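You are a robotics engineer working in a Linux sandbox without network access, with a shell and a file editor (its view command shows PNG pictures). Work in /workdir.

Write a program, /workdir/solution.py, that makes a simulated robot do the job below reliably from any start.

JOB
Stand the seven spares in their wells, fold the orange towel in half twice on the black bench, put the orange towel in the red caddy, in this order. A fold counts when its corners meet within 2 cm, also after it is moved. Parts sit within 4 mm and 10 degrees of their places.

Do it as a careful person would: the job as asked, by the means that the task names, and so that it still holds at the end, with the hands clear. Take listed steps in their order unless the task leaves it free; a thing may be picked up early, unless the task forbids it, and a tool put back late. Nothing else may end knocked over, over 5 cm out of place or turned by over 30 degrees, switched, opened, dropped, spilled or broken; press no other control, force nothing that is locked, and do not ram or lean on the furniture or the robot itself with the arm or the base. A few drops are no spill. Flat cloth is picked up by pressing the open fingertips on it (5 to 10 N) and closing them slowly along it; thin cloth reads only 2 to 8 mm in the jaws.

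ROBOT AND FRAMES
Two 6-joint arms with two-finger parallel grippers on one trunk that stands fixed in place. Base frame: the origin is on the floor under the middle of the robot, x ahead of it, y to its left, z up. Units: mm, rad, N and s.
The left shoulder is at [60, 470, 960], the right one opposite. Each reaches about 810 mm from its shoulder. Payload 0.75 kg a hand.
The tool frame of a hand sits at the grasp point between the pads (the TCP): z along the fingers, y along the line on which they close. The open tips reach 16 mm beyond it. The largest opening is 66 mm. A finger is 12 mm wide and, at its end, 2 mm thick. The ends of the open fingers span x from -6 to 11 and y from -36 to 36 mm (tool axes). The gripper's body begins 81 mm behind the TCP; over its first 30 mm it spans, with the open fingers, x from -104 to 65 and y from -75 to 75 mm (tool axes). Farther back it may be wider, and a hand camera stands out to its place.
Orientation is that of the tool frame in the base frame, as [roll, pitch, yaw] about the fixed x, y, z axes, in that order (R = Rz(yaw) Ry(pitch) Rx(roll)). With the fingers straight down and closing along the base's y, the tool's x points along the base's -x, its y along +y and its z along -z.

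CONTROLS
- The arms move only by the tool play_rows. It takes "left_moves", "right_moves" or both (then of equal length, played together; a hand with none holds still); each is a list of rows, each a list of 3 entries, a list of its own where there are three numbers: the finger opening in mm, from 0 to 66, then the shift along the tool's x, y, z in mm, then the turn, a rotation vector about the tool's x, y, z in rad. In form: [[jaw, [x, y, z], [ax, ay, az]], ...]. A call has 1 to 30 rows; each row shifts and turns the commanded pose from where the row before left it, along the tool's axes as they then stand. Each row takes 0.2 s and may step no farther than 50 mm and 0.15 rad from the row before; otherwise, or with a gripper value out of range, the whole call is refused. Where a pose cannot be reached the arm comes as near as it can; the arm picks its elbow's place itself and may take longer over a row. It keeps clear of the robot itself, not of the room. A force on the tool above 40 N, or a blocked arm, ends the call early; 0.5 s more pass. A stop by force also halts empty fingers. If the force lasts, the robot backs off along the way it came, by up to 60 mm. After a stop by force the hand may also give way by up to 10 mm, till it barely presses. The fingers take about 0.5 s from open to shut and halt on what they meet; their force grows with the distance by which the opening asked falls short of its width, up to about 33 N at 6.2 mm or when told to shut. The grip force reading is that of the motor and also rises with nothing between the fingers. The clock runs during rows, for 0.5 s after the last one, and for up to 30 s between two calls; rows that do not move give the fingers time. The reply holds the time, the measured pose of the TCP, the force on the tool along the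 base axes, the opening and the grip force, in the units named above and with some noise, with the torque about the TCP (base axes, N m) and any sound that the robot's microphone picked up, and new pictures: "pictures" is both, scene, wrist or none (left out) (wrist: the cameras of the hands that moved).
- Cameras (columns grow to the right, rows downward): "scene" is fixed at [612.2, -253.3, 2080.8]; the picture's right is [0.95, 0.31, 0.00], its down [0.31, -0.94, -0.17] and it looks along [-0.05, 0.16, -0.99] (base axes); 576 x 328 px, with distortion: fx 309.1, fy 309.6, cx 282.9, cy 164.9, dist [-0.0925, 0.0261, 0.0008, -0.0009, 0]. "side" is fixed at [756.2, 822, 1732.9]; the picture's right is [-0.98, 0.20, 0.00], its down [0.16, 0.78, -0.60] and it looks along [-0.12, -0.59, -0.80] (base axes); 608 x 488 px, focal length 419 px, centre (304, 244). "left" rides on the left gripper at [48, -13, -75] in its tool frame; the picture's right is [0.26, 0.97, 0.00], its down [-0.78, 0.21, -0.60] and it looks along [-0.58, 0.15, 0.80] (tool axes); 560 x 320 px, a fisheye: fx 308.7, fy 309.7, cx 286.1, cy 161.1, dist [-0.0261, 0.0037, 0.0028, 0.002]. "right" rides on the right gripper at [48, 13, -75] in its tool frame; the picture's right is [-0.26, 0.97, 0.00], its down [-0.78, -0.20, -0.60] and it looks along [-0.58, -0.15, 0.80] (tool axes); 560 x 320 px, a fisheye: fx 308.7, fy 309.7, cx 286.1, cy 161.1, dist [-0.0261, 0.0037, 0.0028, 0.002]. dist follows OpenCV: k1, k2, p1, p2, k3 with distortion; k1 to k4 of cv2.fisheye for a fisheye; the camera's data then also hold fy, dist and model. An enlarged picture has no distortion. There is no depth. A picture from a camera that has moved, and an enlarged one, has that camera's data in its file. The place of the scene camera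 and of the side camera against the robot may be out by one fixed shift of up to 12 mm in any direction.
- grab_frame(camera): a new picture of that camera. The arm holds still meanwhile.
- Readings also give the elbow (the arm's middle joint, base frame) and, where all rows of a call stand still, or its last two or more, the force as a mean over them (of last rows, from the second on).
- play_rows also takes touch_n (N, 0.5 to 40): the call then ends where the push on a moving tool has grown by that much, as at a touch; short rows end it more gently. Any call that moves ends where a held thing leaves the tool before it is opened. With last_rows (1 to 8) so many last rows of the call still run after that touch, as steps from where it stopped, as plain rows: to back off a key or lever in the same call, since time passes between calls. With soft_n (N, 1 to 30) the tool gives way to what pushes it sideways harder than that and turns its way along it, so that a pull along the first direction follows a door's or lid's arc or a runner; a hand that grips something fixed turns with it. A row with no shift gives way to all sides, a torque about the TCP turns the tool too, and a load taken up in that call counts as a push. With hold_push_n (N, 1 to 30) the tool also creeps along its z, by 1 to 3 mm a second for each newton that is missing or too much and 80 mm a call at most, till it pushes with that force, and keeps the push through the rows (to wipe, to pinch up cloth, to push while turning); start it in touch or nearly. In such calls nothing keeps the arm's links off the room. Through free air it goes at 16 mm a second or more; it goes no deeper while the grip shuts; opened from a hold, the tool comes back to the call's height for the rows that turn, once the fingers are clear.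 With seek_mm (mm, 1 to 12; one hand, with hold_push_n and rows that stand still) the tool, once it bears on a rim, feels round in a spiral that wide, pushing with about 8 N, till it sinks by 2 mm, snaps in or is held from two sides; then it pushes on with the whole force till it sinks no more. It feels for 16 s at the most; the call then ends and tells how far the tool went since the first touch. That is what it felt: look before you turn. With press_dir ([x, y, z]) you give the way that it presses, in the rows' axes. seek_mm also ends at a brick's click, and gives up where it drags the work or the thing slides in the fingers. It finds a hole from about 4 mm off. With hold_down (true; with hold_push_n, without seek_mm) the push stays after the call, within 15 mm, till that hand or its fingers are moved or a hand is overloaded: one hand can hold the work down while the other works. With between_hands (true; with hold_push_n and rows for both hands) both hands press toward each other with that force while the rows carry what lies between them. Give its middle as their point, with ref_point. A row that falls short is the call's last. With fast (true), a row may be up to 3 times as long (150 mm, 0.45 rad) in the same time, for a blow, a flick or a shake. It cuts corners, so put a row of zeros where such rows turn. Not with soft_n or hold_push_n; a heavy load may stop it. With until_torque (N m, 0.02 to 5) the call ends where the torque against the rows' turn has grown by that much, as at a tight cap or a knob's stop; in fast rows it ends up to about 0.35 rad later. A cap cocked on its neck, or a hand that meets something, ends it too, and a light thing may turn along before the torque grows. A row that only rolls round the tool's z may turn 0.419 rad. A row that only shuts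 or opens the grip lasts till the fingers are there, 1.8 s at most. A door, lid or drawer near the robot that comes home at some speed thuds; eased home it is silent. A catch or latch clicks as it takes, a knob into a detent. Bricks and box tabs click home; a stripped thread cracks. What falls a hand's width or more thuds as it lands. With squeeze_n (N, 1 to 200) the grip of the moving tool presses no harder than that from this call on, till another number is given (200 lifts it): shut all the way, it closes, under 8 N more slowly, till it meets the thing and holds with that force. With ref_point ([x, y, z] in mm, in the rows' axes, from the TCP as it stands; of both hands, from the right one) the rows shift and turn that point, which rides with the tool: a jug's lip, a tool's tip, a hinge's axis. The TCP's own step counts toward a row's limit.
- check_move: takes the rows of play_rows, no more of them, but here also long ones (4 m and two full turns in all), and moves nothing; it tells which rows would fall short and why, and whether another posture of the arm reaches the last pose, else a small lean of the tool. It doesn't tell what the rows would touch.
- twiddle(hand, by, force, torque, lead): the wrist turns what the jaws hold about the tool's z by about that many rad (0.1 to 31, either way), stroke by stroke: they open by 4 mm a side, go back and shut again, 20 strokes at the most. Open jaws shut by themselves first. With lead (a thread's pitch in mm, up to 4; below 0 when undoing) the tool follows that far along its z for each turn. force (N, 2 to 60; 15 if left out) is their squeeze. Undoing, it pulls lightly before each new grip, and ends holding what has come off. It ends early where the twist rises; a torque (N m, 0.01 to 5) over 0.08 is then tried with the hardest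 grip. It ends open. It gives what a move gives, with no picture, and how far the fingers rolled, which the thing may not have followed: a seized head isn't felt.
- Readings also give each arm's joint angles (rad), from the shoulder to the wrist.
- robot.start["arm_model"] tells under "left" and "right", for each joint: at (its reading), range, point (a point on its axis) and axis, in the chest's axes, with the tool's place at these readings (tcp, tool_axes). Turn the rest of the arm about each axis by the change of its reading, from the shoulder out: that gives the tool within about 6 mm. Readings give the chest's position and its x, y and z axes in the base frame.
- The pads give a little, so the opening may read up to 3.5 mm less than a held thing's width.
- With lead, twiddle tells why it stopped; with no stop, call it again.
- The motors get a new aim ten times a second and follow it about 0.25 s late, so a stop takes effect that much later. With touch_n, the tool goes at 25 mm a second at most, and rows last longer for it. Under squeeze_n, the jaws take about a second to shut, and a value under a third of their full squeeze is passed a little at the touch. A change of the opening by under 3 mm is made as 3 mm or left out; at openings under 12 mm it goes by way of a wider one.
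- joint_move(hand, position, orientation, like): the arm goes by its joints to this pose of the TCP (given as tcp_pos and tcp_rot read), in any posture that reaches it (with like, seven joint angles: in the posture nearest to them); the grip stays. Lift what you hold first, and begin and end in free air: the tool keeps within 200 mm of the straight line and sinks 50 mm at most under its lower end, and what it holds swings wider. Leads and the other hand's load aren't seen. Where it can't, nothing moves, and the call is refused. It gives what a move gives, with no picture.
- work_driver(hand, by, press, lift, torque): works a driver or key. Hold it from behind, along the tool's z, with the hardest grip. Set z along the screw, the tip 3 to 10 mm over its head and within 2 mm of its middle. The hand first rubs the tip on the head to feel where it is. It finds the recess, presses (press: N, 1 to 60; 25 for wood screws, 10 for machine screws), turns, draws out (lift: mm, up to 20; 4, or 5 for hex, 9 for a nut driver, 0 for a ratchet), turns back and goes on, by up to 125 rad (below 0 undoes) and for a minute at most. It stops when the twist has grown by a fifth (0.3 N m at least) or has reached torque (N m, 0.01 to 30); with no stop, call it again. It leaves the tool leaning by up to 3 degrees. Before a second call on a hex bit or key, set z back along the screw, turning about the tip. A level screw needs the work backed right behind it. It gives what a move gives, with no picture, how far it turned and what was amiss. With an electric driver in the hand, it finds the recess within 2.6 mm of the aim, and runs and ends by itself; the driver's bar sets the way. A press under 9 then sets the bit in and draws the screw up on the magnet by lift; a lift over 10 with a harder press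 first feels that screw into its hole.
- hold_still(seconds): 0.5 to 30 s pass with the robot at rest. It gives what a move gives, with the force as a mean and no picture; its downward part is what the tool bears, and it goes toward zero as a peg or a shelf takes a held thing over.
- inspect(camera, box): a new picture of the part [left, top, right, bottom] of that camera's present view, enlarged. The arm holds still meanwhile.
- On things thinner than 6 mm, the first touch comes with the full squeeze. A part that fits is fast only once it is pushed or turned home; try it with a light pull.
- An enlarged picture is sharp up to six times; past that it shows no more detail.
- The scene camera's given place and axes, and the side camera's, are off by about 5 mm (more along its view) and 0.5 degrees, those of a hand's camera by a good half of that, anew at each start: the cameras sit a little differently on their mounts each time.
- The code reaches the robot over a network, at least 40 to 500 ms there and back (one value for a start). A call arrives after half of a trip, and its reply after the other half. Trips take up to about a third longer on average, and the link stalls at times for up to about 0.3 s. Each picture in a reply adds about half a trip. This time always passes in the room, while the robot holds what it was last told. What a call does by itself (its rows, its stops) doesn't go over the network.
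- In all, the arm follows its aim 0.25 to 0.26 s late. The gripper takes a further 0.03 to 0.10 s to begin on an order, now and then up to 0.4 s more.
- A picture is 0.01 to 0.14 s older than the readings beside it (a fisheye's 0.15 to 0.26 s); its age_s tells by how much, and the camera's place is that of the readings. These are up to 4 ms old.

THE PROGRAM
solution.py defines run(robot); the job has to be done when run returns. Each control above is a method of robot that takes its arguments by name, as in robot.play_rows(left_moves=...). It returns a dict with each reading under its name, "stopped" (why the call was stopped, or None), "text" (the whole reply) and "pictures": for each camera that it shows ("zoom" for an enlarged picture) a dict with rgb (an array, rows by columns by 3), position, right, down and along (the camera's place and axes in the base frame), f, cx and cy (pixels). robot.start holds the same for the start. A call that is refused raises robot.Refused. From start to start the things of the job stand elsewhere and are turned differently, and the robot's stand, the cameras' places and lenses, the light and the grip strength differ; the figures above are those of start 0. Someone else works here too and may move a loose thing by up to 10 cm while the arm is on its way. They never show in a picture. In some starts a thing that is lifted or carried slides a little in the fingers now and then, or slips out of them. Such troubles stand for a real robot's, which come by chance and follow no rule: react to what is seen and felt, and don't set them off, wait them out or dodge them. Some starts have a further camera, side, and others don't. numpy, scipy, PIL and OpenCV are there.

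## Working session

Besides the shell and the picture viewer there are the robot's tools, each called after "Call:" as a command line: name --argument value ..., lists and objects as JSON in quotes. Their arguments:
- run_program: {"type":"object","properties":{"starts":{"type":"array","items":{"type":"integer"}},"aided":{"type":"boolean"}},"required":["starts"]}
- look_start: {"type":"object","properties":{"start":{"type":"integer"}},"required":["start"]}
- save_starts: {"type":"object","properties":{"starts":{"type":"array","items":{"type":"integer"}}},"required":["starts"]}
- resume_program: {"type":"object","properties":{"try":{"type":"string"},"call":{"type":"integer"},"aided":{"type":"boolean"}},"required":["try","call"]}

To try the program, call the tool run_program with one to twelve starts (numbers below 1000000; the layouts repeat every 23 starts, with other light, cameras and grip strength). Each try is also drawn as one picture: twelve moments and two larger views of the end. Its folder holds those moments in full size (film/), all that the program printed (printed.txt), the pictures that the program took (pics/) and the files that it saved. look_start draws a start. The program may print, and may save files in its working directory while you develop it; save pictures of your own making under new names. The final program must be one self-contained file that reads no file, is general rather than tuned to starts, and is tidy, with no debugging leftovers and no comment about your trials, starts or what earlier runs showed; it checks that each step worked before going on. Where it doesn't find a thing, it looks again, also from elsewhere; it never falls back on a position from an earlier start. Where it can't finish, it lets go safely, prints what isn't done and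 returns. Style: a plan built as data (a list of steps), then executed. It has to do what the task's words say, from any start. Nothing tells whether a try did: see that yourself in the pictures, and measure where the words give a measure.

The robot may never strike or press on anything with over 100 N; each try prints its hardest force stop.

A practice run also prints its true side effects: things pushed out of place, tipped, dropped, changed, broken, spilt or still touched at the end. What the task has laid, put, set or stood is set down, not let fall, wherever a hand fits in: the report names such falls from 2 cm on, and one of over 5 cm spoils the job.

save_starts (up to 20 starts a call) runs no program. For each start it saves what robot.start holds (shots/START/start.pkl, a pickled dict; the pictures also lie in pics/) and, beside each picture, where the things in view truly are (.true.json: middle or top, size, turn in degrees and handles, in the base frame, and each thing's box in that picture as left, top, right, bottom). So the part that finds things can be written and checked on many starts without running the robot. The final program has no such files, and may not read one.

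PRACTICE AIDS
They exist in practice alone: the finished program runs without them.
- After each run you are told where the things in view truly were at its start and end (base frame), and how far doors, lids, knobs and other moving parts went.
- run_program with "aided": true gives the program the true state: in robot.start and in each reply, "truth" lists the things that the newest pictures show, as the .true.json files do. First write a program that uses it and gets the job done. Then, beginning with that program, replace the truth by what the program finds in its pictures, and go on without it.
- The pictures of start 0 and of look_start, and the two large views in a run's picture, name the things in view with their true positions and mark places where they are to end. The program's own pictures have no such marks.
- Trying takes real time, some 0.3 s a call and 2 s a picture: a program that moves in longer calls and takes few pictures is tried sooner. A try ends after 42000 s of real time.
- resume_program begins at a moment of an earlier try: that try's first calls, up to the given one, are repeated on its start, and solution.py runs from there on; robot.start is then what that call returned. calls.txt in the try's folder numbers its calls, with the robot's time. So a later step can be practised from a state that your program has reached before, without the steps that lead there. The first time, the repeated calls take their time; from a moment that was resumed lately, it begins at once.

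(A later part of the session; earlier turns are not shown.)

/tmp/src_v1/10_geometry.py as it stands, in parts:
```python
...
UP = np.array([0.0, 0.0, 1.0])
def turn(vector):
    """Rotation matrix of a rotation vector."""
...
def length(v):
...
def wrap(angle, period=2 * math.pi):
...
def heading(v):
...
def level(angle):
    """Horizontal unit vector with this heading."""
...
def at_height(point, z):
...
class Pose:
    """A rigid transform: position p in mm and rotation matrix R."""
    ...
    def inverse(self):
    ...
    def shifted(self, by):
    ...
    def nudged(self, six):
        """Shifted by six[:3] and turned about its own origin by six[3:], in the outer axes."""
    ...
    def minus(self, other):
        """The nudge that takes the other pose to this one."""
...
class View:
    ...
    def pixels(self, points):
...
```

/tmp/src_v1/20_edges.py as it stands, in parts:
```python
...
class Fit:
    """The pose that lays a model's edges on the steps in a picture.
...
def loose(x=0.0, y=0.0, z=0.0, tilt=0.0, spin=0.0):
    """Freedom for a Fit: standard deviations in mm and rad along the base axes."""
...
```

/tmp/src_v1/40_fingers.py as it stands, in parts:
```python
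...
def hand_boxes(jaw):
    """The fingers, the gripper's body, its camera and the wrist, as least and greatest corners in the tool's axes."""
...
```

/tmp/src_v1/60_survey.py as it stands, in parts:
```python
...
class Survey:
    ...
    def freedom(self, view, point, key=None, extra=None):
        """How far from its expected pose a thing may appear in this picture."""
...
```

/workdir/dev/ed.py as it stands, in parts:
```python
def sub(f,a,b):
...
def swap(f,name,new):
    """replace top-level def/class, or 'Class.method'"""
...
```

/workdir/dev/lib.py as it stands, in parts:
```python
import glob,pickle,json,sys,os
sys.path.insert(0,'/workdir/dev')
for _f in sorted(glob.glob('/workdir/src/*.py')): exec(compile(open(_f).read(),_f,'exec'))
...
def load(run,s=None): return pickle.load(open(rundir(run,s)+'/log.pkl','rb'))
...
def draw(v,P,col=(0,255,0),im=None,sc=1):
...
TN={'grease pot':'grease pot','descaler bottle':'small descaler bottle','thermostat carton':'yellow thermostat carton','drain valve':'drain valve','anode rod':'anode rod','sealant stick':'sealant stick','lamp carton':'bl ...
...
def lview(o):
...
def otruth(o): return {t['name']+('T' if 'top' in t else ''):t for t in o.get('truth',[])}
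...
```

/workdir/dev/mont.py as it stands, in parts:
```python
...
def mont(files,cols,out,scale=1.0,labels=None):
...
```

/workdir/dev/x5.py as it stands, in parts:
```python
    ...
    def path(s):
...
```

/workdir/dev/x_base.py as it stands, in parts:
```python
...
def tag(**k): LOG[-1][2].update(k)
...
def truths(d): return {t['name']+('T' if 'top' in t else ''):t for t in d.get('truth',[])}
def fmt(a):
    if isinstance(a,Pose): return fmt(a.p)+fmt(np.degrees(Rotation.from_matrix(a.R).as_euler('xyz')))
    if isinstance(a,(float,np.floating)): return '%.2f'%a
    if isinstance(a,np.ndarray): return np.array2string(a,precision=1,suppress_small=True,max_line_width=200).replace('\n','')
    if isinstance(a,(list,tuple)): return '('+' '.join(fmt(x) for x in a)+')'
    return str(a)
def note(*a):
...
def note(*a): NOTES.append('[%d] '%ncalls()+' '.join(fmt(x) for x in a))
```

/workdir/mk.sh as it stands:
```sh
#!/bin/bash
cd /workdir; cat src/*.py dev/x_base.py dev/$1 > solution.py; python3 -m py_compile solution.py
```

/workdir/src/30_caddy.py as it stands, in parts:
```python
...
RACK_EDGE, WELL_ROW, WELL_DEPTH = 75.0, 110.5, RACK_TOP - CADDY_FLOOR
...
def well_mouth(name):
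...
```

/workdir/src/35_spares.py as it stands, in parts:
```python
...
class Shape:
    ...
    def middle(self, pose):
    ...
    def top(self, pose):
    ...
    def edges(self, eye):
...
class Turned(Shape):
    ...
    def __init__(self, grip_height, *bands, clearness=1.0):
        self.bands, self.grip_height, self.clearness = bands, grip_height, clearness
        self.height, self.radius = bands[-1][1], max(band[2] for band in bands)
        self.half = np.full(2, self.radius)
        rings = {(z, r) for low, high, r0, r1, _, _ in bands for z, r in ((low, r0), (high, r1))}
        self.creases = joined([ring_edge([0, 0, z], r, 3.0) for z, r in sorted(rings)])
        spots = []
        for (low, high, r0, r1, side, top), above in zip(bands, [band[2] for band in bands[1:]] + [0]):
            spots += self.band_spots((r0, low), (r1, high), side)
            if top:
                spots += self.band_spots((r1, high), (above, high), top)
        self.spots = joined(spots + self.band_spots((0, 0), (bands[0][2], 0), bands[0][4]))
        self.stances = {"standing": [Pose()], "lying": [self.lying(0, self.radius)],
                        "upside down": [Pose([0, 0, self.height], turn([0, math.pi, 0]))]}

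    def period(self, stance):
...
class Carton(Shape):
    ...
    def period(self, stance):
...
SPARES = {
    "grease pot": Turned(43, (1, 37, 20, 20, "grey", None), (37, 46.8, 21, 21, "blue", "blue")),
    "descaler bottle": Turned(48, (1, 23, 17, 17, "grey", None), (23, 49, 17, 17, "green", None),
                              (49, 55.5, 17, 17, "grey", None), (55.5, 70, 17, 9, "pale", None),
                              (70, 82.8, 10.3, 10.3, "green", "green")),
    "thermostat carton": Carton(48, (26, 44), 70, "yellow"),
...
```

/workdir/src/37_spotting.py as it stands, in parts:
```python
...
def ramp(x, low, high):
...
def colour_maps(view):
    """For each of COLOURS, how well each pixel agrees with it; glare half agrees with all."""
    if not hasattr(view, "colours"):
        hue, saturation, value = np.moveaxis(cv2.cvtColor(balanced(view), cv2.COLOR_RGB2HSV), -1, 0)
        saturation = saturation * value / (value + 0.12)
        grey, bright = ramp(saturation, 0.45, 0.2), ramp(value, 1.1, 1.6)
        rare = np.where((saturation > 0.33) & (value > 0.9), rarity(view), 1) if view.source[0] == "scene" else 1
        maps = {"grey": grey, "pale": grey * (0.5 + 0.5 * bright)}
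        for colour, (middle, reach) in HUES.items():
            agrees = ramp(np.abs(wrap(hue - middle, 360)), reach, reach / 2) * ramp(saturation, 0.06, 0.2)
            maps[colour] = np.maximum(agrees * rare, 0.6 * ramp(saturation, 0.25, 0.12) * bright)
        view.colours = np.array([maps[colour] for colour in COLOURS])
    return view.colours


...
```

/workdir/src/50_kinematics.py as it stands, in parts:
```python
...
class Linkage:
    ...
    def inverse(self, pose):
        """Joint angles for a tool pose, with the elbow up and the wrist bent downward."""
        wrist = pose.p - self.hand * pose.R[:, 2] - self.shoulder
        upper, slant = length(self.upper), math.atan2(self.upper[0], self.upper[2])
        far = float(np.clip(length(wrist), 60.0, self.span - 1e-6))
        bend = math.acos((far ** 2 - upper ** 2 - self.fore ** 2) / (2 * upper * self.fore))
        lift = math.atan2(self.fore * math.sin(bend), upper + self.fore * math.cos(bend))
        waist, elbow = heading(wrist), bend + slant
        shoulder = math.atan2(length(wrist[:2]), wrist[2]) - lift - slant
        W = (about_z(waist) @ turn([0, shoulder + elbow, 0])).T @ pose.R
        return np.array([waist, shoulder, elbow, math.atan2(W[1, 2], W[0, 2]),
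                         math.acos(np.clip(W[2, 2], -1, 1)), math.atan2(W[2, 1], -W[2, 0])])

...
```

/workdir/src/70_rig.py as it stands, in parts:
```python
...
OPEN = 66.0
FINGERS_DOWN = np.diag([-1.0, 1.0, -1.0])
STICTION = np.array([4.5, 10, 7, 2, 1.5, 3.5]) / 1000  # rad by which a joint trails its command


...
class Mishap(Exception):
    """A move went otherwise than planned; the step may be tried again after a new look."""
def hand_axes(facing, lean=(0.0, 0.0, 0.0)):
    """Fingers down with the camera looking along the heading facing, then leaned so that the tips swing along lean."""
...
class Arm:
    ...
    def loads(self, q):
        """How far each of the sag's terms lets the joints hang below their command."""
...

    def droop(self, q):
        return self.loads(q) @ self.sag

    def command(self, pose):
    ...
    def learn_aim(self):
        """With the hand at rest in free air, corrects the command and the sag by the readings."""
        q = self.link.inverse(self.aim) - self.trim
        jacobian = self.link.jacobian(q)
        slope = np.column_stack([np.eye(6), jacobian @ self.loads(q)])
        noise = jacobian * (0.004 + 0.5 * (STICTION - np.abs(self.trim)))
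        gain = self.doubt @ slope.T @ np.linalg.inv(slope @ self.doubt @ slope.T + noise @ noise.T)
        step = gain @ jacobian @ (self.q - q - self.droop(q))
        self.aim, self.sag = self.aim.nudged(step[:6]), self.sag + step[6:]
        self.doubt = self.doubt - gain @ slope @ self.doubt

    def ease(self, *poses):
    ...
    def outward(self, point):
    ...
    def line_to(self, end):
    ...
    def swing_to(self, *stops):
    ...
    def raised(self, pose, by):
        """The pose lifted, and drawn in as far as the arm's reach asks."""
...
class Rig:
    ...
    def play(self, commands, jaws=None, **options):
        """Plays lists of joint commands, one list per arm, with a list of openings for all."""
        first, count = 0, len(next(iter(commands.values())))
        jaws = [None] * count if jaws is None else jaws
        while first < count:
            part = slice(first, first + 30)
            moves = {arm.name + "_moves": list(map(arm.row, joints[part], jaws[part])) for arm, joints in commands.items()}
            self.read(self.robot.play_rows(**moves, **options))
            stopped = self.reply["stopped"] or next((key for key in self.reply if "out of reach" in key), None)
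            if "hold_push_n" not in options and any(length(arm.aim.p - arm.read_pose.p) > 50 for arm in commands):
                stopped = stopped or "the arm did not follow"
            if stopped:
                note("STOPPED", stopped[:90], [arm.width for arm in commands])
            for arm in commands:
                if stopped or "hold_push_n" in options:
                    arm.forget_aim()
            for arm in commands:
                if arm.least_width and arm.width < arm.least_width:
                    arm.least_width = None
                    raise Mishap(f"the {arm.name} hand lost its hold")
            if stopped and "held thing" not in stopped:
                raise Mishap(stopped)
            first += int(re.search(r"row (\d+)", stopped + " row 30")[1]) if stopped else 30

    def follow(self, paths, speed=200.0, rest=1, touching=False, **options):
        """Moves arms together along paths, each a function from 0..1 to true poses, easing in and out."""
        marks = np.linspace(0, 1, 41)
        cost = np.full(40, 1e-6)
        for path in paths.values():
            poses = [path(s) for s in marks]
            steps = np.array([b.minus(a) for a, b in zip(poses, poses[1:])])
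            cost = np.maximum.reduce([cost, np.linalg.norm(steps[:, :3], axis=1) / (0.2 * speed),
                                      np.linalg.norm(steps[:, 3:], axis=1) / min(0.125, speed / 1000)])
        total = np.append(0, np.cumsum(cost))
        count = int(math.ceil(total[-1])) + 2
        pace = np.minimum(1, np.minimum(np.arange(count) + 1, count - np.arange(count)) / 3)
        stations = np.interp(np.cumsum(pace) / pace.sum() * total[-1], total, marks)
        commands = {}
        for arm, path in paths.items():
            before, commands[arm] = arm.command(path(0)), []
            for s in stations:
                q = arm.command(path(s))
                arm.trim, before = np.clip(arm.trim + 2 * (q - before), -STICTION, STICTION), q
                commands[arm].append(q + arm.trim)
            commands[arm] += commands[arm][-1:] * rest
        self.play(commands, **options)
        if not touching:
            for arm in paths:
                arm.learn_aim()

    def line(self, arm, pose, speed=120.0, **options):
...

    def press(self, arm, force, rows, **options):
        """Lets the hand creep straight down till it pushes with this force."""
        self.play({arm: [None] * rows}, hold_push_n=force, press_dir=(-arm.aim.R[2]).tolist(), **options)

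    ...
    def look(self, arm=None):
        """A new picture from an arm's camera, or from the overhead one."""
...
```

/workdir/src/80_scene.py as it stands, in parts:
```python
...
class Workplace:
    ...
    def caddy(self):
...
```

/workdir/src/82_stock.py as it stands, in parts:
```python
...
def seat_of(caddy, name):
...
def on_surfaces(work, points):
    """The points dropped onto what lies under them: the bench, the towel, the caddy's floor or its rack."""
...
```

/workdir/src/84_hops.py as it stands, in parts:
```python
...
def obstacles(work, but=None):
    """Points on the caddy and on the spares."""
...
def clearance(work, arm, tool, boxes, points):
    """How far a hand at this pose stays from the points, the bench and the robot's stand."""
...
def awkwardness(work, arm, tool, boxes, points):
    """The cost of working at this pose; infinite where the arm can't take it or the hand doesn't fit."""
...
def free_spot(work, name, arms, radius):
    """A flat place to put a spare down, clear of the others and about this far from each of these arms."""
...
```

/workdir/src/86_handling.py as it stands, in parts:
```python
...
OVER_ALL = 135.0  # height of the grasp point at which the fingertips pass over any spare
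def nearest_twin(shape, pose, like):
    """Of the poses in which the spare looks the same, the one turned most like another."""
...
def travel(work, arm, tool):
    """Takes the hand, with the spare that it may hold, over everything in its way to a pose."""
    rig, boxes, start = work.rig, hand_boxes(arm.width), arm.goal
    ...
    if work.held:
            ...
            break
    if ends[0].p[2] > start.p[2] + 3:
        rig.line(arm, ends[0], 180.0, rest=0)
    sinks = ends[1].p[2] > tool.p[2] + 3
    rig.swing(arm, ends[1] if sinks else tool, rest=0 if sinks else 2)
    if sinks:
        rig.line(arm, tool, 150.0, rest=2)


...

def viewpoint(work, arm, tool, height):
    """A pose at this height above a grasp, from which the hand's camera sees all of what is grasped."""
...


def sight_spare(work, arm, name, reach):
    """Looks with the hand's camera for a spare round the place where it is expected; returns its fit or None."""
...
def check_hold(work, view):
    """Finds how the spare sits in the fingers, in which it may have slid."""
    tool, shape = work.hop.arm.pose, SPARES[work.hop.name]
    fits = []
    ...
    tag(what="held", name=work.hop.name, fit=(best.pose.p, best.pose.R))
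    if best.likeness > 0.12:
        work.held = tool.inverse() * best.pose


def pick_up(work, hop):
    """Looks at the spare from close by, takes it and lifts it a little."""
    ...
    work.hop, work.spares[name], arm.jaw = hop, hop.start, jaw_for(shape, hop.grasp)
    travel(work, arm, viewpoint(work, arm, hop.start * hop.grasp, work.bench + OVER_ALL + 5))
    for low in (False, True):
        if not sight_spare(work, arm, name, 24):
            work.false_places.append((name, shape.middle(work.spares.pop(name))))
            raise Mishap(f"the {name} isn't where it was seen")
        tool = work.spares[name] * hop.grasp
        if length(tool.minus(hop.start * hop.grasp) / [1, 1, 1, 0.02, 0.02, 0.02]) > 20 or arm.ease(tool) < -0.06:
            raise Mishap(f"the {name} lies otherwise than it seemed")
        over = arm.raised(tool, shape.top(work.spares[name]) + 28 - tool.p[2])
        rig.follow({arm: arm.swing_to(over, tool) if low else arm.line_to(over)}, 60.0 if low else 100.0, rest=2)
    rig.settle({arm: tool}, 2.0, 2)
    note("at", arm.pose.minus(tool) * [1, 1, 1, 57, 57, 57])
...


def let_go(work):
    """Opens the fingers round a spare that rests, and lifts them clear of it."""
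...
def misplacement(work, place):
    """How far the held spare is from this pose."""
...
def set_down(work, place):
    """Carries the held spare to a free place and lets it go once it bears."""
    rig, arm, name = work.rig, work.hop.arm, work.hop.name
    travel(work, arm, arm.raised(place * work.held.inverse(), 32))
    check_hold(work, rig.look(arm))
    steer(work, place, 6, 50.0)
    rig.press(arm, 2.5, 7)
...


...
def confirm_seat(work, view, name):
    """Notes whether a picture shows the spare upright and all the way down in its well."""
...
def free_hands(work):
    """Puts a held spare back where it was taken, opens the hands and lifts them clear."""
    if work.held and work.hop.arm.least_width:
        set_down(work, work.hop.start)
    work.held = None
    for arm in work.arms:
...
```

View /workdir/view/a.png

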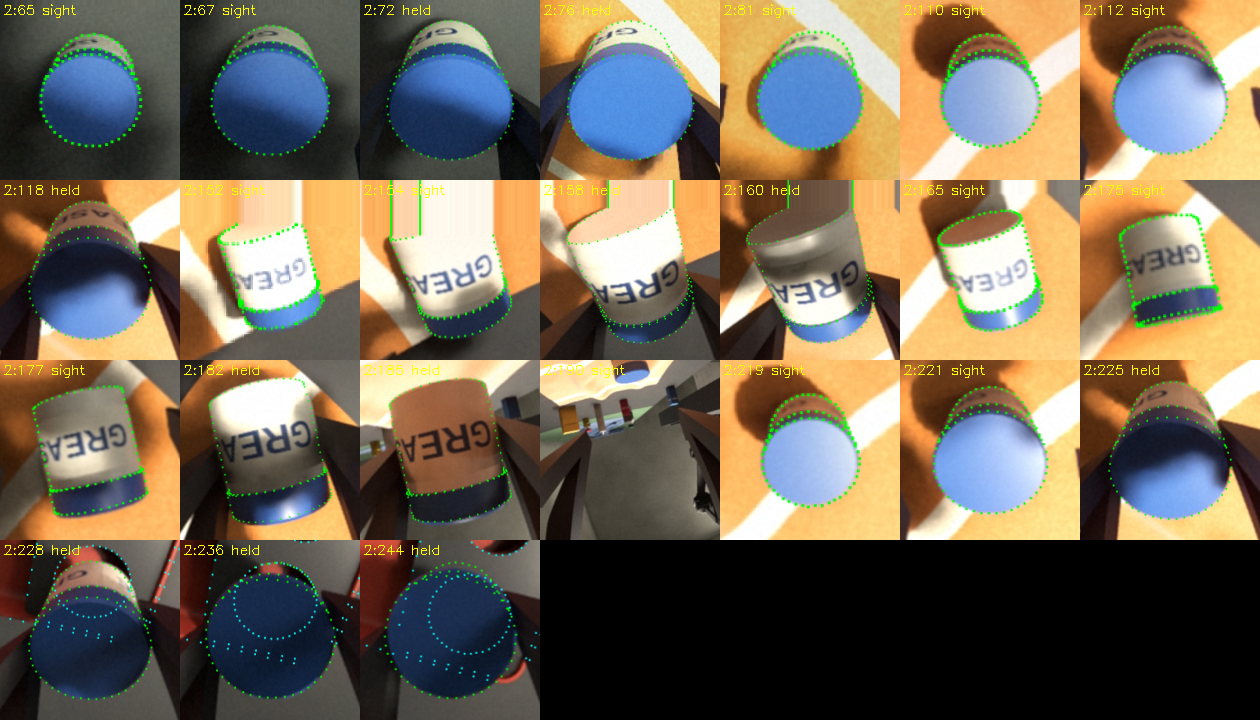

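```bash
cd /workdir && cat > /tmp/e4.py <<'E'
import sys; sys.path.insert(0,'/workdir/dev')
from ed import *
sub('37','''        maps = {"grey": grey, "pale": grey * (0.5 + 0.5 * bright)}
''','''        tinted = 0.55 * ramp(np.abs(wrap(hue - 20, 360)), 30, 20) * ramp(saturation, 0.85, 0.7)
        maps = {"grey": np.maximum(grey, tinted), "pale": np.maximum(grey, 0.5 * tinted) * (0.5 + 0.5 * bright)}
''')
sub('37','glare half agrees with all.','glare, and grey lit by the towel, half agree.')
sub('50','self.span - 1e-6','self.span - 2')
sub('70','''STICTION = np.array([4.5, 10, 7, 2, 1.5, 3.5]) / 1000  # rad by which a joint trails its command
''','')
sub('70','''    def droop(self, q):''','''    def stiction(self, q):
        """By how much each joint trails its command, in rad; the shoulder's friction grows with its load."""
        return np.array([4, max(11 + 30 * self.loads(q)[1, 1], 6), 5, 1.5, 1.5, 3.5]) / 1000

    def droop(self, q):''')
sub('70','(STICTION - np.abs(self.trim))','(self.stiction(q) - np.abs(self.trim))')
sub('70','''                q = arm.command(path(s))
                arm.trim, before = np.clip(arm.trim + 2 * (q - before), -STICTION, STICTION), q
''','''                q = arm.command(path(s))
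                slack = arm.stiction(q)
                arm.trim, before = np.clip(arm.trim + 300 * slack * (q - before), -slack, slack), q
''')
sub('70','''            stopped = self.reply["stopped"] or next((key for key in self.reply if "out of reach" in key), None)
''','''            stopped = self.reply["stopped"]
''')
sub('70','''                if stopped or "hold_push_n" in options:
''','''                if stopped or "hold_push_n" in options or "out of reach" in self.reply["text"]:
''')
swap('86','viewpoint','''
def viewpoint(work, arm, tool, target):
    """A pose above all spares, turned about like the tool, from which the hand's camera sees the target well."""
    boxes, points = hand_boxes(OPEN), obstacles(work)
    facing = heading(np.cross(tool.R[:, 1], UP))
    pitch = np.clip(math.asin(tool.R[:, 2] @ level(facing)), -0.4, 0.4)
    for facing, pitch in ((facing, pitch), (facing, pitch - 0.25), (heading(arm.outward(target)), 0.0),
                          (heading(arm.outward(target)), 0.55)):
        R = hand_axes(facing, level(facing) * pitch)
        camera, sight = R @ (arm.mount.p * [1, 0, 1]), R @ [-0.4, 0, 1]
        pose = Pose(target - camera + sight * (work.bench + OVER_ALL + camera[2] - target[2]) / sight[2], R)
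        if arm.ease(pose) > 0 and clearance(work, arm, pose, boxes, points) > 10:
            break
    return pose
''')
sub('86','''    travel(work, arm, viewpoint(work, arm, hop.start * hop.grasp, work.bench + OVER_ALL + 5))
    for low in (False, True):
        if not sight_spare(work, arm, name, 24):
            work.false_places.append((name, shape.middle(work.spares.pop(name))))
            raise Mishap(f"the {name} isn't where it was seen")
        tool = work.spares[name] * hop.grasp
        if length(tool.minus(hop.start * hop.grasp) / [1, 1, 1, 0.02, 0.02, 0.02]) > 20 or arm.ease(tool) < -0.06:
            raise Mishap(f"the {name} lies otherwise than it seemed")
        over = arm.raised(tool, shape.top(work.spares[name]) + 28 - tool.p[2])
        rig.follow({arm: arm.swing_to(over, tool) if low else arm.line_to(over)}, 60.0 if low else 100.0, rest=2)
''','''    travel(work, arm, viewpoint(work, arm, hop.start * hop.grasp, shape.middle(hop.start)))
    tool = sight_grasp(work)
    travel(work, arm, just_over(work, tool))
    if tool.R[2, 0] < 0.25:
        tool = sight_grasp(work)
    rig.follow({arm: arm.swing_to(just_over(work, tool), tool)}, 60.0)
''')
sub('86','''def pick_up(work, hop):''','''def sight_grasp(work):
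    """Looks at the spare that is to be taken and returns the hand's pose for that."""
    _, arm, name, grasp, start, _ = work.hop
    if not sight_spare(work, arm, name, 24):
        work.false_places.append((name, SPARES[name].middle(work.spares.pop(name))))
        raise Mishap(f"the {name} isn't where it was seen")
    tool = work.spares[name] * grasp
    if length(tool.minus(start * grasp) * [1, 1, 1, 50, 50, 50]) > 20 or arm.ease(tool) < -0.06:
        raise Mishap(f"the {name} lies otherwise than it seemed")
    return tool


def just_over(work, tool):
    """The pose over a grasp at which the fingertips clear the spare."""
    name = work.hop.name
    return work.hop.arm.raised(tool, SPARES[name].top(work.spares[name]) + 28 - tool.p[2])


def pick_up(work, hop):''')
sub('86','''    over = arm.raised(tool, shape.top(work.spares[name]) + 28 - tool.p[2])
    rig.follow({arm: arm.swing_to(over, viewpoint(work, arm, tool, max(work.bench + OVER_ALL, over.p[2] + 15)))}, 80.0, rest=2)
''','''    rig.line(arm, just_over(work, tool), 70.0, rest=0)
    travel(work, arm, viewpoint(work, arm, tool, shape.middle(work.spares[name])))
''')
sub('86','if tool.R[2, 0] < 0.25:','if tool.R[2, 0] > -0.25:')
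sub('86','''    if ends[0].p[2] > start.p[2] + 3:
        rig.line(arm, ends[0], 180.0, rest=0)
    sinks = ends[1].p[2] > tool.p[2] + 3
    rig.swing(arm, ends[1] if sinks else tool, rest=0 if sinks else 2)
    if sinks:
        rig.line(arm, tool, 150.0, rest=2)
''','''    speed, sinks = 110.0 if work.held else 200.0, ends[1].p[2] > tool.p[2] + 3
    if ends[0].p[2] > start.p[2] + 3:
        rig.line(arm, ends[0], speed, rest=0)
    rig.swing(arm, ends[1] if sinks else tool, speed, rest=0 if sinks else 2)
    if sinks:
        rig.line(arm, tool, 0.7 * speed, rest=2)
''')
swap('86','steer','''
def carry_over(work, place, height):
    """Takes the held spare to this height over a place and looks whether it can be put there as it is held."""
    arm, name = work.hop.arm, work.hop.name
    travel(work, arm, arm.raised(place * work.held.inverse(), height))
    view = work.rig.look(arm)
    check_hold(work, view)
    tool = place * work.held.inverse()
    if arm.ease(tool) < -0.06 or clearance(work, arm, tool, hand_boxes(arm.width), obstacles(work, name)) < -4:
        raise Mishap(f"the {name} slid in the fingers")
    return view


def steer(work, place, height, speed):
    """Moves the held spare to a height over a place."""
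    arm = work.hop.arm
    foot = (arm.goal * work.held).nudged(-misplacement(work, place)).shifted(UP * height)
    work.rig.line(arm, foot * work.held.inverse(), speed, rest=2)
    note("steer", height, misplacement(work, place) * [1, 1, 1, 57, 57, 57], arm.force)


def inch(work, aside, drop):
    """Lowers the held spare and swings its foot aside from the wrist, whose joints stick least."""
    arm, goal = work.hop.arm, work.hop.arm.goal
    wrist = Pose(goal(-UP * arm.link.hand))
    lever = goal(work.held.p) - wrist.p
    swing = np.cross(UP, aside) / lever[2]
    pose = wrist * Pose(R=turn(swing)) * wrist.inverse() * goal
    work.rig.line(arm, pose.shifted(-UP * (drop + np.cross(swing, lever)[2])), 30.0, rest=0, touching=True)


def feel_in(work, place):
    """Lowers the held spare in small steps, keeping it over a well; tells whether its foot passed the rim."""
    arm, free = work.hop.arm, work.hop.arm.force[2]
    for step in range(14):
        error = misplacement(work, place)[:3]
        note("inch", error, arm.force)
        if error[2] < WELL_DEPTH - 5:
            return True
        if arm.force[2] > free + 5:
            return False
        aligned = length(error[:2]) < 0.7 + 0.1 * step or abs(error[2] - WELL_DEPTH - 1) > 3.5
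        inch(work, -0.8 * at_height(error, 0) * (error[2] > WELL_DEPTH - 2), 2.5 * aligned)
    return False
''')
sub('86','''    travel(work, arm, arm.raised(place * work.held.inverse(), 32))
    check_hold(work, rig.look(arm))
''','''    carry_over(work, place, 30)
''')
swap('86','insert','''
def sight_well(work, view, near):
    """The held spare's pose in its well, as this picture shows the rack."""
    fit = Fit(view, caddy_edges, work.caddy, work.survey.freedom(view, work.caddy.p, work.caddy_key, loose(1, 1, 0.5)))
    tag(caddy=(fit.pose.p, fit.pose.R))
    note("well", fit.score, fit.share, fit.strain, fit.pose(well_mouth(work.hop.name)) - work.caddy(well_mouth(work.hop.name)))
    if fit.score < 0.2:
        raise Mishap("the caddy isn't where it was seen")
    return nearest_twin(SPARES[work.hop.name], seat_of(fit.pose, work.hop.name), near)


def insert(work):
    """Carries the held spare to its well, feels it in and lets it go once it stands on the well's floor."""
    rig, arm, name = work.rig, work.hop.arm, work.hop.name
    place = sight_well(work, carry_over(work, work.hop.goal, WELL_DEPTH + 26), work.hop.goal)
    for attempt in range(12):
        steer(work, place, WELL_DEPTH + 8, 40.0)
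        view = rig.look(arm)
        check_hold(work, view)
        place = sight_well(work, view, place)
        if feel_in(work, place.shifted(0.7 * math.sqrt(max(attempt - 1, 0)) * level(2.4 * attempt))):
            inch(work, np.zeros(3), misplacement(work, place)[2] - 8)
            rig.press(arm, 3, 7)
            note("in", attempt, misplacement(work, place) * [1, 1, 1, 57, 57, 57], arm.force)
            if misplacement(work, place)[2] < 7:
                let_go(work)
                confirm_seat(work, rig.look(arm), name)
                return
        rig.line(arm, arm.pose.shifted(UP * (WELL_DEPTH + 18 - misplacement(work, place)[2])), 50.0)
    raise Mishap(f"the {name} didn't go into its well")
''')
sub('86','''    if best.likeness > 0.12:
        work.held = tool.inverse() * best.pose
''','''    if best.likeness > 0.12:
        work.held = tool.inverse() * best.pose
    outline = cv2.convexHull(np.round(view.pixels(best.pose(shape.creases[0]))).astype(np.int32))
    cv2.polylines(cv2.fillConvexPoly(view.hidden, outline, 1), [outline], True, 1, 5)
''')
sub('86','''    """Finds how the spare sits in the fingers, in which it may have slid."""''','''    """Finds how the spare sits in the fingers, in which it may have slid, and marks what it hides of the picture."""''')
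sub('86','''    """Puts a held spare back where it was taken, opens the hands and lifts them clear."""
    if work.held and work.hop.arm.least_width:
        set_down(work, work.hop.start)
''','''    """Puts a held spare down, opens the hands and lifts them clear."""
    if work.held and work.hop.arm.least_width:
        _, arm, name, _, start, _ = work.hop
        spot, boxes, points = free_spot(work, name, [arm], 450), hand_boxes(OPEN), obstacles(work, name)
        place = Pose(spot.p + start.p - on_surfaces(work, start.p), start.R)
        turned = [place.nudged(np.append(np.zeros(5), angle)) for angle in np.radians(range(0, 360, 15))]
        set_down(work, min(turned, key=lambda pose: awkwardness(work, arm, pose * work.held.inverse(), boxes, points)))
''')
sub('70','def press(self, arm, force, rows, **options):','def press(self, arm, force, rows):')
sub('70',"press_dir=(-arm.aim.R[2]).tolist(), **options)","press_dir=(-arm.aim.R[2]).tolist())")
E
python3 /tmp/e4.py && ./mk.sh y1.py && sed -i 's/^def fmt(a):/import warnings; warnings.filterwarnings("ignore",message="Gimbal")\ndef fmt(a):/' dev/x_base.py && ./mk.sh y1.py
```

```text
(no output)
```

Call:
run_program --starts '[2,5,7,8,9,12,13,14]' --aided true

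```text
start 2: the program ran to its end; ended at 510 s after 437 calls; force stops 0; side effects: none; picture: runs/029_start2/film.png
truly, at the start (base frame, mm): grease pot middle [599.0, 458.0, 756.0], turned 80.0 degrees; small descaler bottle middle [332.0, 476.0, 774.0], turned -34.0 degrees; yellow thermostat carton middle [517.0, 263.0, 767.0], turned 150.0 degrees; drain valve middle [503.0, 512.0, 761.0], turned 113.0 degrees; anode rod middle [437.0, 322.0, 781.0], turned -52.0 degrees; sealant stick middle [354.0, 343.0, 768.0], turned 81.0 degrees; blue lamp carton middle [219.0, 276.0, 760.0], turned -91.0 degrees; orange towel middle [402.0, 13.0, 737.0], its own corners [[275.0, -188.0, 735.0], [528.0, -185.0, 738.0], [523.0, 213.0, 735.0], [279.0, 211.0, 735.0]], 98% lying open; black bench top [529.0, -21.0, 732.0], turned -91.0 degrees; red caddy top [384.0, -414.0, 736.0], turned -91.0 degrees; red caddy middle [385.0, -378.0, 747.0], turned -91.0 degrees
truly, at the end (base frame, mm): grease pot middle [526.0, -270.0, 760.0], turned -10.0 degrees; small descaler bottle middle [474.0, -268.0, 778.0], turned -125.0 degrees; yellow thermostat carton middle [371.0, -1.0, 772.0], turned 137.0 degrees; drain valve middle [503.0, 512.0, 761.0], turned 113.0 degrees; anode rod middle [437.0, 322.0, 781.0], turned -52.0 degrees; sealant stick middle [354.0, 343.0, 768.0], turned 81.0 degrees; blue lamp carton middle [397.0, 55.0, 765.0], turned 53.0 degrees; orange towel middle [402.0, 13.0, 737.0], its own corners [[275.0, -188.0, 735.0], [528.0, -185.0, 738.0], [523.0, 213.0, 735.0], [279.0, 211.0, 735.0]], 98% lying open; black bench top [529.0, -21.0, 732.0], turned -91.0 degrees; red caddy top [384.0, -414.0, 736.0], turned -91.0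 degrees; red caddy middle [385.0, -378.0, 747.0], turned -91.0 degrees
While trying to stand the thermostat carton in its well: the thermostat carton isn't where it was seen
While trying to stand the thermostat carton in its well: the thermostat carton lies otherwise than it seemed
While trying to stand the thermostat carton in its well: the thermostat carton isn't where it was seen
While trying to stand the thermostat carton in its well: the thermostat carton isn't where it was seen
While trying to stand the thermostat carton in its well: the thermostat carton lies otherwise than it seemed
While trying to stand the thermostat carton in its well: the lamp carton isn't where it was seen
UNFINISHED stand the thermostat carton in its well it went wrong 6 times

start 5: the program ran to its end; ended at 923 s after 584 calls; force stops 0; side effects: none; picture: runs/029_start5/film.png
truly, at the start (base frame, mm): grease pot middle [325.0, 302.0, 762.0], turned -62.0 degrees; small descaler bottle middle [519.0, 427.0, 780.0], turned -102.0 degrees; yellow thermostat carton middle [279.0, 387.0, 773.0], turned 71.0 degrees; drain valve middle [569.0, 349.0, 766.0], turned -110.0 degrees; anode rod middle [440.0, 438.0, 786.0], turned -76.0 degrees; sealant stick middle [526.0, 491.0, 774.0], turned 84.0 degrees; blue lamp carton middle [648.0, 123.0, 765.0], turned -68.0 degrees; orange towel middle [436.0, 16.0, 742.0], its own corners [[312.0, -186.0, 741.0], [564.0, -180.0, 743.0], [554.0, 217.0, 741.0], [310.0, 213.0, 741.0]], 97% lying open; black bench top [534.0, -29.0, 738.0], turned -94.0 degrees; red caddy top [372.0, -415.0, 742.0], turned -94.0 degrees; red caddy middle [375.0, -379.0, 753.0], turned -94.0 degrees
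truly, at the end (base frame, mm): grease pot middle [522.0, -277.0, 766.0], turned -157.0 degrees; small descaler bottle middle [467.0, -274.0, 784.0], turned 119.0 degrees; yellow thermostat carton middle [420.0, -271.0, 777.0], turned -94.0 degrees; drain valve middle [407.0, 2.0, 770.0], turned -62.0 degrees; anode rod middle [440.0, 438.0, 786.0], turned -76.0 degrees; sealant stick middle [526.0, 491.0, 774.0], turned 84.0 degrees; blue lamp carton middle [246.0, -27.0, 749.0], turned -100.0 degrees; orange towel middle [436.0, 16.0, 742.0], its own corners [[312.0, -186.0, 741.0], [564.0, -180.0, 743.0], [554.0, 217.0, 741.0], [309.0, 212.0, 741.0]], 97% lying open; black bench top [534.0, -29.0, 738.0], turned -94.0 degrees; red caddy top [372.0, -415.0, 742.0], turned -94.0 degrees; red caddy middle [375.0, -379.0, 753.0], turned -94.0 degrees
While trying to stand the drain valve in its well: the drain valve isn't where it was seen
While trying to stand the drain valve in its well: the drain valve isn't where it was seen
While trying to stand the drain valve in its well: the drain valve isn't where it was seen
While trying to stand the drain valve in its well: the drain valve isn't where it was seen
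While trying to stand the drain valve in its well: the drain valve lies otherwise than it seemed
While trying to stand the drain valve in its well: the drain valve isn't where it was seen
UNFINISHED stand the drain valve in its well it went wrong 6 times

start 7: the program ran to its end; ended at 794 s after 498 calls; force stops 0; side effects: none; picture: runs/029_start7/film.png
truly, at the start (base frame, mm): grease pot middle [394.0, 276.0, 768.0], turned 18.0 degrees; small descaler bottle middle [441.0, 398.0, 786.0], turned 7.0 degrees; yellow thermostat carton middle [599.0, 276.0, 779.0], turned -148.0 degrees; drain valve middle [595.0, 352.0, 772.0], turned -19.0 degrees; anode rod middle [381.0, 449.0, 792.0], turned -53.0 degrees; sealant stick middle [328.0, 491.0, 780.0], turned 149.0 degrees; blue lamp carton middle [569.0, 403.0, 771.0], turned 153.0 degrees; orange towel middle [449.0, 17.0, 748.0], its own corners [[331.0, -188.0, 747.0], [583.0, -175.0, 749.0], [562.0, 222.0, 747.0], [318.0, 210.0, 747.0]], 97% lying open; black bench top [574.0, -6.0, 744.0], turned -92.0 degrees; red caddy top [428.0, -398.0, 748.0], turned -92.0 degrees; red caddy middle [429.0, -362.0, 759.0], turned -92.0 degrees
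truly, at the end (base frame, mm): grease pot middle [572.0, -254.0, 772.0], turned -50.0 degrees; small descaler bottle middle [519.0, -253.0, 790.0], turned -83.0 degrees; yellow thermostat carton middle [470.0, -253.0, 783.0], turned 89.0 degrees; drain valve middle [425.0, -250.0, 776.0], turned -72.0 degrees; anode rod middle [379.0, -248.0, 796.0], turned -143.0 degrees; sealant stick middle [336.0, -247.0, 784.0], turned 57.0 degrees; blue lamp carton middle [292.0, -247.0, 775.0], turned 89.0 degrees; orange towel middle [449.0, 17.0, 748.0], its own corners [[331.0, -188.0, 747.0], [583.0, -175.0, 749.0], [562.0, 222.0, 747.0], [317.0, 210.0, 747.0]], 98% lying open; black bench top [574.0, -6.0, 744.0], turned -92.0 degrees; red caddy top [428.0, -397.0, 748.0], turned -92.0 degrees; red caddy middle [429.0, -361.0, 759.0], turned -92.0 degrees
While trying to stand the grease pot in its well: the grease pot lies otherwise than it seemed

start 8: the program ran to its end; ended at 780 s after 521 calls; force stops 0; side effects: none; picture: runs/029_start8/film.png
truly, at the start (base frame, mm): grease pot middle [456.0, 415.0, 770.0], turned 16.0 degrees; small descaler bottle middle [613.0, 549.0, 788.0], turned -63.0 degrees; yellow thermostat carton middle [549.0, 533.0, 781.0], turned -169.0 degrees; drain valve middle [350.0, 371.0, 774.0], turned -157.0 degrees; anode rod middle [294.0, 417.0, 794.0], turned -49.0 degrees; sealant stick middle [642.0, 442.0, 782.0], turned -66.0 degrees; blue lamp carton middle [357.0, 454.0, 773.0], turned -64.0 degrees; orange towel middle [477.0, 72.0, 751.0], its own corners [[362.0, -135.0, 749.0], [614.0, -118.0, 751.0], [587.0, 279.0, 749.0], [343.0, 263.0, 749.0]], 97% lying open; black bench top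 [620.0, 61.0, 746.0], turned -84.0 degrees; red caddy top [527.0, -347.0, 750.0], turned -84.0 degrees; red caddy middle [523.0, -311.0, 761.0], turned -84.0 degrees
truly, at the end (base frame, mm): grease pot middle [650.0, -187.0, 774.0], turned -21.0 degrees; small descaler bottle middle [597.0, -192.0, 792.0], turned -145.0 degrees; yellow thermostat carton middle [550.0, -197.0, 785.0], turned 96.0 degrees; drain valve middle [504.0, -201.0, 778.0], turned 97.0 degrees; anode rod middle [443.0, -2.0, 799.0], turned -92.0 degrees; sealant stick middle [415.0, -210.0, 786.0], turned -135.0 degrees; blue lamp carton middle [371.0, -216.0, 777.0], turned -174.0 degrees; orange towel middle [477.0, 72.0, 750.0], its own corners [[362.0, -135.0, 749.0], [614.0, -118.0, 751.0], [587.0, 279.0, 749.0], [343.0, 262.0, 749.0]], 97% lying open; black bench top [620.0, 61.0, 746.0], turned -84.0 degrees; red caddy top [527.0, -347.0, 750.0], turned -84.0 degrees
While trying to stand the drain valve in its well: the left hand lost its hold
While trying to stand the drain valve in its well: the right hand lost its hold
While trying to stand the anode rod in its well: the anode rod lies otherwise than it seemed
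UNFINISHED stand the anode rod in its well no hand can get at the anode rod

start 9: the program ran to its end; ended at 1054 s after 655 calls; force stops 0; side effects: none; picture: runs/029_start9/film.png
truly, at the start (base frame, mm): grease pot middle [574.0, 405.0, 764.0], turned 139.0 degrees; small descaler bottle middle [339.0, 331.0, 782.0], turned -164.0 degrees; yellow thermostat carton middle [498.0, 363.0, 775.0], turned 14.0 degrees; drain valve middle [471.0, 285.0, 768.0], turned 32.0 degrees; anode rod middle [372.0, 419.0, 788.0], turned -96.0 degrees; sealant stick middle [398.0, 491.0, 776.0], turned -119.0 degrees; blue lamp carton middle [565.0, 492.0, 767.0], turned 84.0 degrees; orange towel middle [492.0, 20.0, 744.0], its own corners [[380.0, -189.0, 743.0], [631.0, -168.0, 745.0], [598.0, 228.0, 743.0], [355.0, 209.0, 743.0]], 98% lying open; black bench top [613.0, -6.0, 740.0], turned -88.0 degrees; red caddy top [491.0, -406.0, 744.0], turned -88.0 degrees
truly, at the end (base frame, mm): grease pot middle [626.0, -254.0, 768.0], turned 120.0 degrees; small descaler bottle middle [573.0, -257.0, 786.0], turned 93.0 degrees; yellow thermostat carton middle [525.0, -259.0, 779.0], turned -89.0 degrees; drain valve middle [478.0, -259.0, 772.0], turned 18.0 degrees; anode rod middle [434.0, -261.0, 792.0], turned -124.0 degrees; sealant stick middle [390.0, -262.0, 780.0], turned 103.0 degrees; blue lamp carton middle [469.0, 1.0, 772.0], turned 42.0 degrees; orange towel middle [492.0, 20.0, 744.0], its own corners [[380.0, -189.0, 743.0], [631.0, -168.0, 745.0], [598.0, 228.0, 743.0], [355.0, 209.0, 743.0]], 98% lying open; black bench top [613.0, -6.0, 740.0], turned -88.0 degrees; red caddy top [491.0, -406.0, 744.0], turned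 -88.0 degrees; red caddy middle [490.0, -370.0, 755.0], turned -88.0 degrees
While trying to stand the drain valve in its well: the drain valve isn't where it was seen
While trying to stand the lamp carton in its well: the lamp carton isn't where it was seen
While trying to stand the lamp carton in its well: the lamp carton isn't where it was seen
While trying to stand the lamp carton in its well: the lamp carton isn't where it was seen
While trying to stand the lamp carton in its well: the lamp carton isn't where it was seen
While trying to stand the lamp carton in its well: the lamp carton was not found
While trying to stand the lamp carton in its well: the lamp carton isn't where it was seen
UNFINISHED stand the lamp carton in its well it went wrong 6 times

start 12: the program ran to its end; ended at 884 s after 567 calls; force stops 0; side effects: none; picture: runs/029_start12/film.png
truly, at the start (base frame, mm): grease pot middle [695.0, 418.0, 760.0], turned -14.0 degrees; small descaler bottle middle [304.0, 258.0, 778.0], turned -155.0 degrees; yellow thermostat carton middle [543.0, 450.0, 771.0], turned -68.0 degrees; drain valve middle [341.0, 362.0, 764.0], turned 165.0 degrees; anode rod middle [501.0, 248.0, 784.0], turned -63.0 degrees; sealant stick middle [453.0, 283.0, 772.0], turned -33.0 degrees; blue lamp carton middle [443.0, 368.0, 763.0], turned -78.0 degrees; orange towel middle [395.0, -3.0, 740.0], its own corners [[258.0, -196.0, 739.0], [511.0, -207.0, 741.0], [526.0, 191.0, 739.0], [282.0, 201.0, 739.0]], 97% lying open; black bench top [569.0, -67.0, 736.0], turned -96.0 degrees; red caddy top [391.0, -446.0, 740.0], turned -96.0 degrees; red caddy middle [395.0, -410.0, 751.0], turned -96.0 degrees
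truly, at the end (base frame, mm): grease pot middle [546.0, -316.0, 764.0], turned -123.0 degrees; small descaler bottle middle [493.0, -310.0, 782.0], turned 153.0 degrees; yellow thermostat carton middle [444.0, -304.0, 775.0], turned 84.0 degrees; drain valve middle [399.0, -299.0, 768.0], turned 84.0 degrees; anode rod middle [355.0, -294.0, 788.0], turned -129.0 degrees; sealant stick middle [312.0, -289.0, 776.0], turned -100.0 degrees; blue lamp carton middle [268.0, -284.0, 767.0], turned 173.0 degrees; orange towel middle [395.0, -3.0, 740.0], its own corners [[258.0, -196.0, 739.0], [511.0, -207.0, 741.0], [526.0, 191.0, 739.0], [282.0, 201.0, 739.0]], 97% lying open; black bench top [569.0, -67.0, 736.0], turned -96.0 degrees; red caddy top [391.0, -446.0, 740.0], turned -96.0 degrees; red caddy middle [395.0, -410.0, 751.0], turned -96.0 degrees
While trying to stand the drain valve in its well: the drain valve isn't where it was seen
While trying to stand the drain valve in its well: the drain valve isn't where it was seen

start 13: the program ran to its end; ended at 791 s after 468 calls; force stops 0; side effects: none; picture: runs/029_start13/film.png
truly, at the start (base frame, mm): grease pot middle [488.0, 455.0, 755.0], turned 32.0 degrees; small descaler bottle middle [412.0, 583.0, 773.0], turned 100.0 degrees; yellow thermostat carton middle [469.0, 321.0, 766.0], turned -99.0 degrees; drain valve middle [610.0, 460.0, 759.0], turned -4.0 degrees; anode rod middle [392.0, 468.0, 779.0], turned -104.0 degrees; sealant stick middle [548.0, 486.0, 767.0], turned -2.0 degrees; blue lamp carton middle [270.0, 334.0, 758.0], turned 144.0 degrees; orange towel middle [499.0, 82.0, 735.0], its own corners [[385.0, -126.0, 734.0], [637.0, -108.0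, 736.0], [608.0, 289.0, 734.0], [364.0, 272.0, 734.0]], 96% lying open; black bench top [616.0, 57.0, 731.0], turned -85.0 degrees; red caddy top [515.0, -349.0, 735.0], turned -85.0 degrees; red caddy middle [512.0, -313.0, 746.0], turned -85.0 degrees; rumpled blue t-shirt middle [450.0, 1081.0, 740.0], its own corners (two of the hem, then the upper outer ends) [[574.0, 1324.0, 732.0], [424.0, 1495.0, 733.0], [239.0, 1058.0, 738.0], [630.0, 756.0, 732.0]], the middle of its top edge [277.0, 863.0, 732.0], 53% lying open
truly, at the end (base frame, mm): grease pot middle [641.0, -190.0, 759.0], turned -68.0 degrees; small descaler bottle middle [589.0, -196.0, 777.0], turned -1.0 degrees; yellow thermostat carton middle [542.0, -198.0, 770.0], turned 95.0 degrees; drain valve middle [494.0, -204.0, 763.0], turned -89.0 degrees; anode rod middle [450.0, -207.0, 783.0], turned 171.0 degrees; sealant stick middle [405.0, -211.0, 771.0], turned -88.0 degrees; blue lamp carton middle [362.0, -215.0, 762.0], turned -176.0 degrees; orange towel middle [499.0, 82.0, 735.0], its own corners [[385.0, -126.0, 734.0], [637.0, -108.0, 736.0], [608.0, 289.0, 734.0], [364.0, 272.0, 734.0]], 96% lying open; black bench top [616.0, 57.0, 731.0], turned -85.0 degrees; red caddy top [515.0, -349.0, 735.0], turned -85.0 degrees; red caddy middle [512.0, -313.0, 746.0], turned -85.0 degrees
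While trying to stand the grease pot in its well: the grease pot isn't where it was seen

start 14: the program ran to its end; ended at 865 s after 527 calls; force stops 0; side effects: none; picture: runs/029_start14/film.png
truly, at the start (base frame, mm): grease pot middle [398.0, 328.0, 770.0], turned 32.0 degrees; small descaler bottle middle [536.0, 499.0, 788.0], turned 172.0 degrees; yellow thermostat carton middle [472.0, 599.0, 781.0], turned 177.0 degrees; drain valve middle [461.0, 368.0, 774.0], turned 48.0 degrees; anode rod middle [294.0, 340.0, 795.0], turned -89.0 degrees; sealant stick middle [619.0, 225.0, 782.0], turned 8.0 degrees; blue lamp carton middle [447.0, 537.0, 774.0], turned 163.0 degrees; orange towel middle [422.0, 102.0, 751.0], its own corners [[328.0, -115.0, 749.0], [577.0, -74.0, 751.0], [511.0, 318.0, 749.0], [270.0, 279.0, 749.0]], 96% lying open; black bench top [619.0, 60.0, 746.0], turned -83.0 degrees; red caddy top [530.0, -349.0, 750.0], turned -83.0 degrees; red caddy middle [526.0, -313.0, 761.0], turned -83.0 degrees
truly, at the end (base frame, mm): grease pot middle [651.0, -186.0, 774.0], turned -34.0 degrees; small descaler bottle middle [599.0, -192.0, 792.0], turned 84.0 degrees; yellow thermostat carton middle [551.0, -198.0, 785.0], turned 96.0 degrees; drain valve middle [504.0, -203.0, 778.0], turned -25.0 degrees; anode rod middle [460.0, -208.0, 799.0], turned -128.0 degrees; sealant stick middle [418.0, -213.0, 786.0], turned -37.0 degrees; blue lamp carton middle [374.0, -217.0, 778.0], turned 97.0 degrees; orange towel middle [422.0, 102.0, 751.0], its own corners [[328.0, -115.0, 749.0], [577.0, -74.0, 751.0], [511.0, 318.0, 749.0], [270.0, 279.0, 749.0]], 96% lying open; black bench top [619.0,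 60.0, 746.0], turned -83.0 degrees; red caddy top [530.0, -349.0, 750.0], turned -83.0 degrees; red caddy middle [526.0, -313.0, 761.0], turned -83.0 degrees
```

```bash
cd /workdir/dev && cat >> lib.py <<'E'
def starts(run): return sorted(int(d.split('start')[-1]) for d in glob.glob(f'/workdir/runs/{int(run):03d}_*'))
def numbered(L):
    n=-1
    for nm,k,o in L:
        n+=nm!='check_move'; yield n,nm,k,o
def crop(v,P,size=160,im=None,pad=50):
    px=v.pixels(P); w=int(min(np.ptp(px,axis=0).max()+pad,400))
    return cv2.resize(cv2.getRectSubPix(v.rgb[...,::-1].copy() if im is None else im,(w,w),tuple(map(float,np.clip((px.max(0)+px.min(0))/2,0,v.size-1)))),(size,size),interpolation=cv2.INTER_AREA)
E
cat > t25.py <<'E'
from lib import *
run=sys.argv[1]; ims=[];lab=[]; LK={}
for s in starts(run):
    L=load(run,s); 
    for n,nm,k,o in numbered(L):
        if o.get('what')=='sight':
            t=otruth(o).get(TN[o['name']]); sh=SPARES[o['name']]; v=lview(o)
            if not t: print(s,n,o['name'],'not in view',bool(o['fit'])); continue
            P=o['fit'] and Pose(*o['fit']); bad=not P or length(sh.middle(P)-t['centre'])>16 or abs(np.degrees(np.arccos(P.R[2,2]))-t['tilt'])>20
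            if P and not sh.round and t['tilt']<10: bad|=abs(wrap(heading(P.R[:,0])-np.radians(t['yaw']+90),sh.period('standing')))>.2
            if bad:
                im=draw(v,P(sh.edges(P.inverse()(v.pose.p))[0])) if P else None
                ims.append(crop(v,np.array(t['centre'])+[[0,0,-40],[0,0,40],[30,30,0],[-30,-30,0]],im=im)); lab.append('%d:%d %s'%(s,n,o['name'][:4]))
mont(ims[:32],8,'/workdir/view/a.png',labels=lab)
E
python3 t25.py 29; cd ..; grep -h "\] in " runs/029*/notes.txt | awk '{print $3}' | sort | uniq -c; grep -h "\] seat" runs/029*/notes.txt | awk '{print $3,$5,$6,$8}' | sort | awk '{a[$1]=a[$1]" "$3"/"$4($2=="True"?"":"X")} END{for(k in a)print k,a[k]}'
```

```text
     42 0
      2 1
      1 2
sealant  0.40/0.57 0.41/0.71 0.41/0.79 0.42/1.00 0.43/1.05 0.44/0.64
drain  0.42/0.89 0.48/0.65 0.50/1.00 0.55/0.96 0.55/1.01 0.62/0.66
thermostat  0.55/1.01 0.65/0.97 0.68/1.58 0.75/1.49 0.80/1.00 0.82/0.85 0.82/1.32
anode  0.45/0.36 0.47/0.77 0.49/0.49 0.55/0.42 0.55/0.45
lamp  0.66/1.07 0.66/1.32 0.66/1.70 0.73/1.62 0.77/0.72
grease  0.48/0.38 0.50/0.31 0.51/0.66 0.56/1.13 0.57/0.75 0.58/0.45 0.58/1.24 0.60/1.14
descaler  0.39/0.35 0.43/1.03 0.44/0.68 0.45/0.98 0.46/0.84 0.46/0.84 0.47/0.92 0.48/1.13
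```

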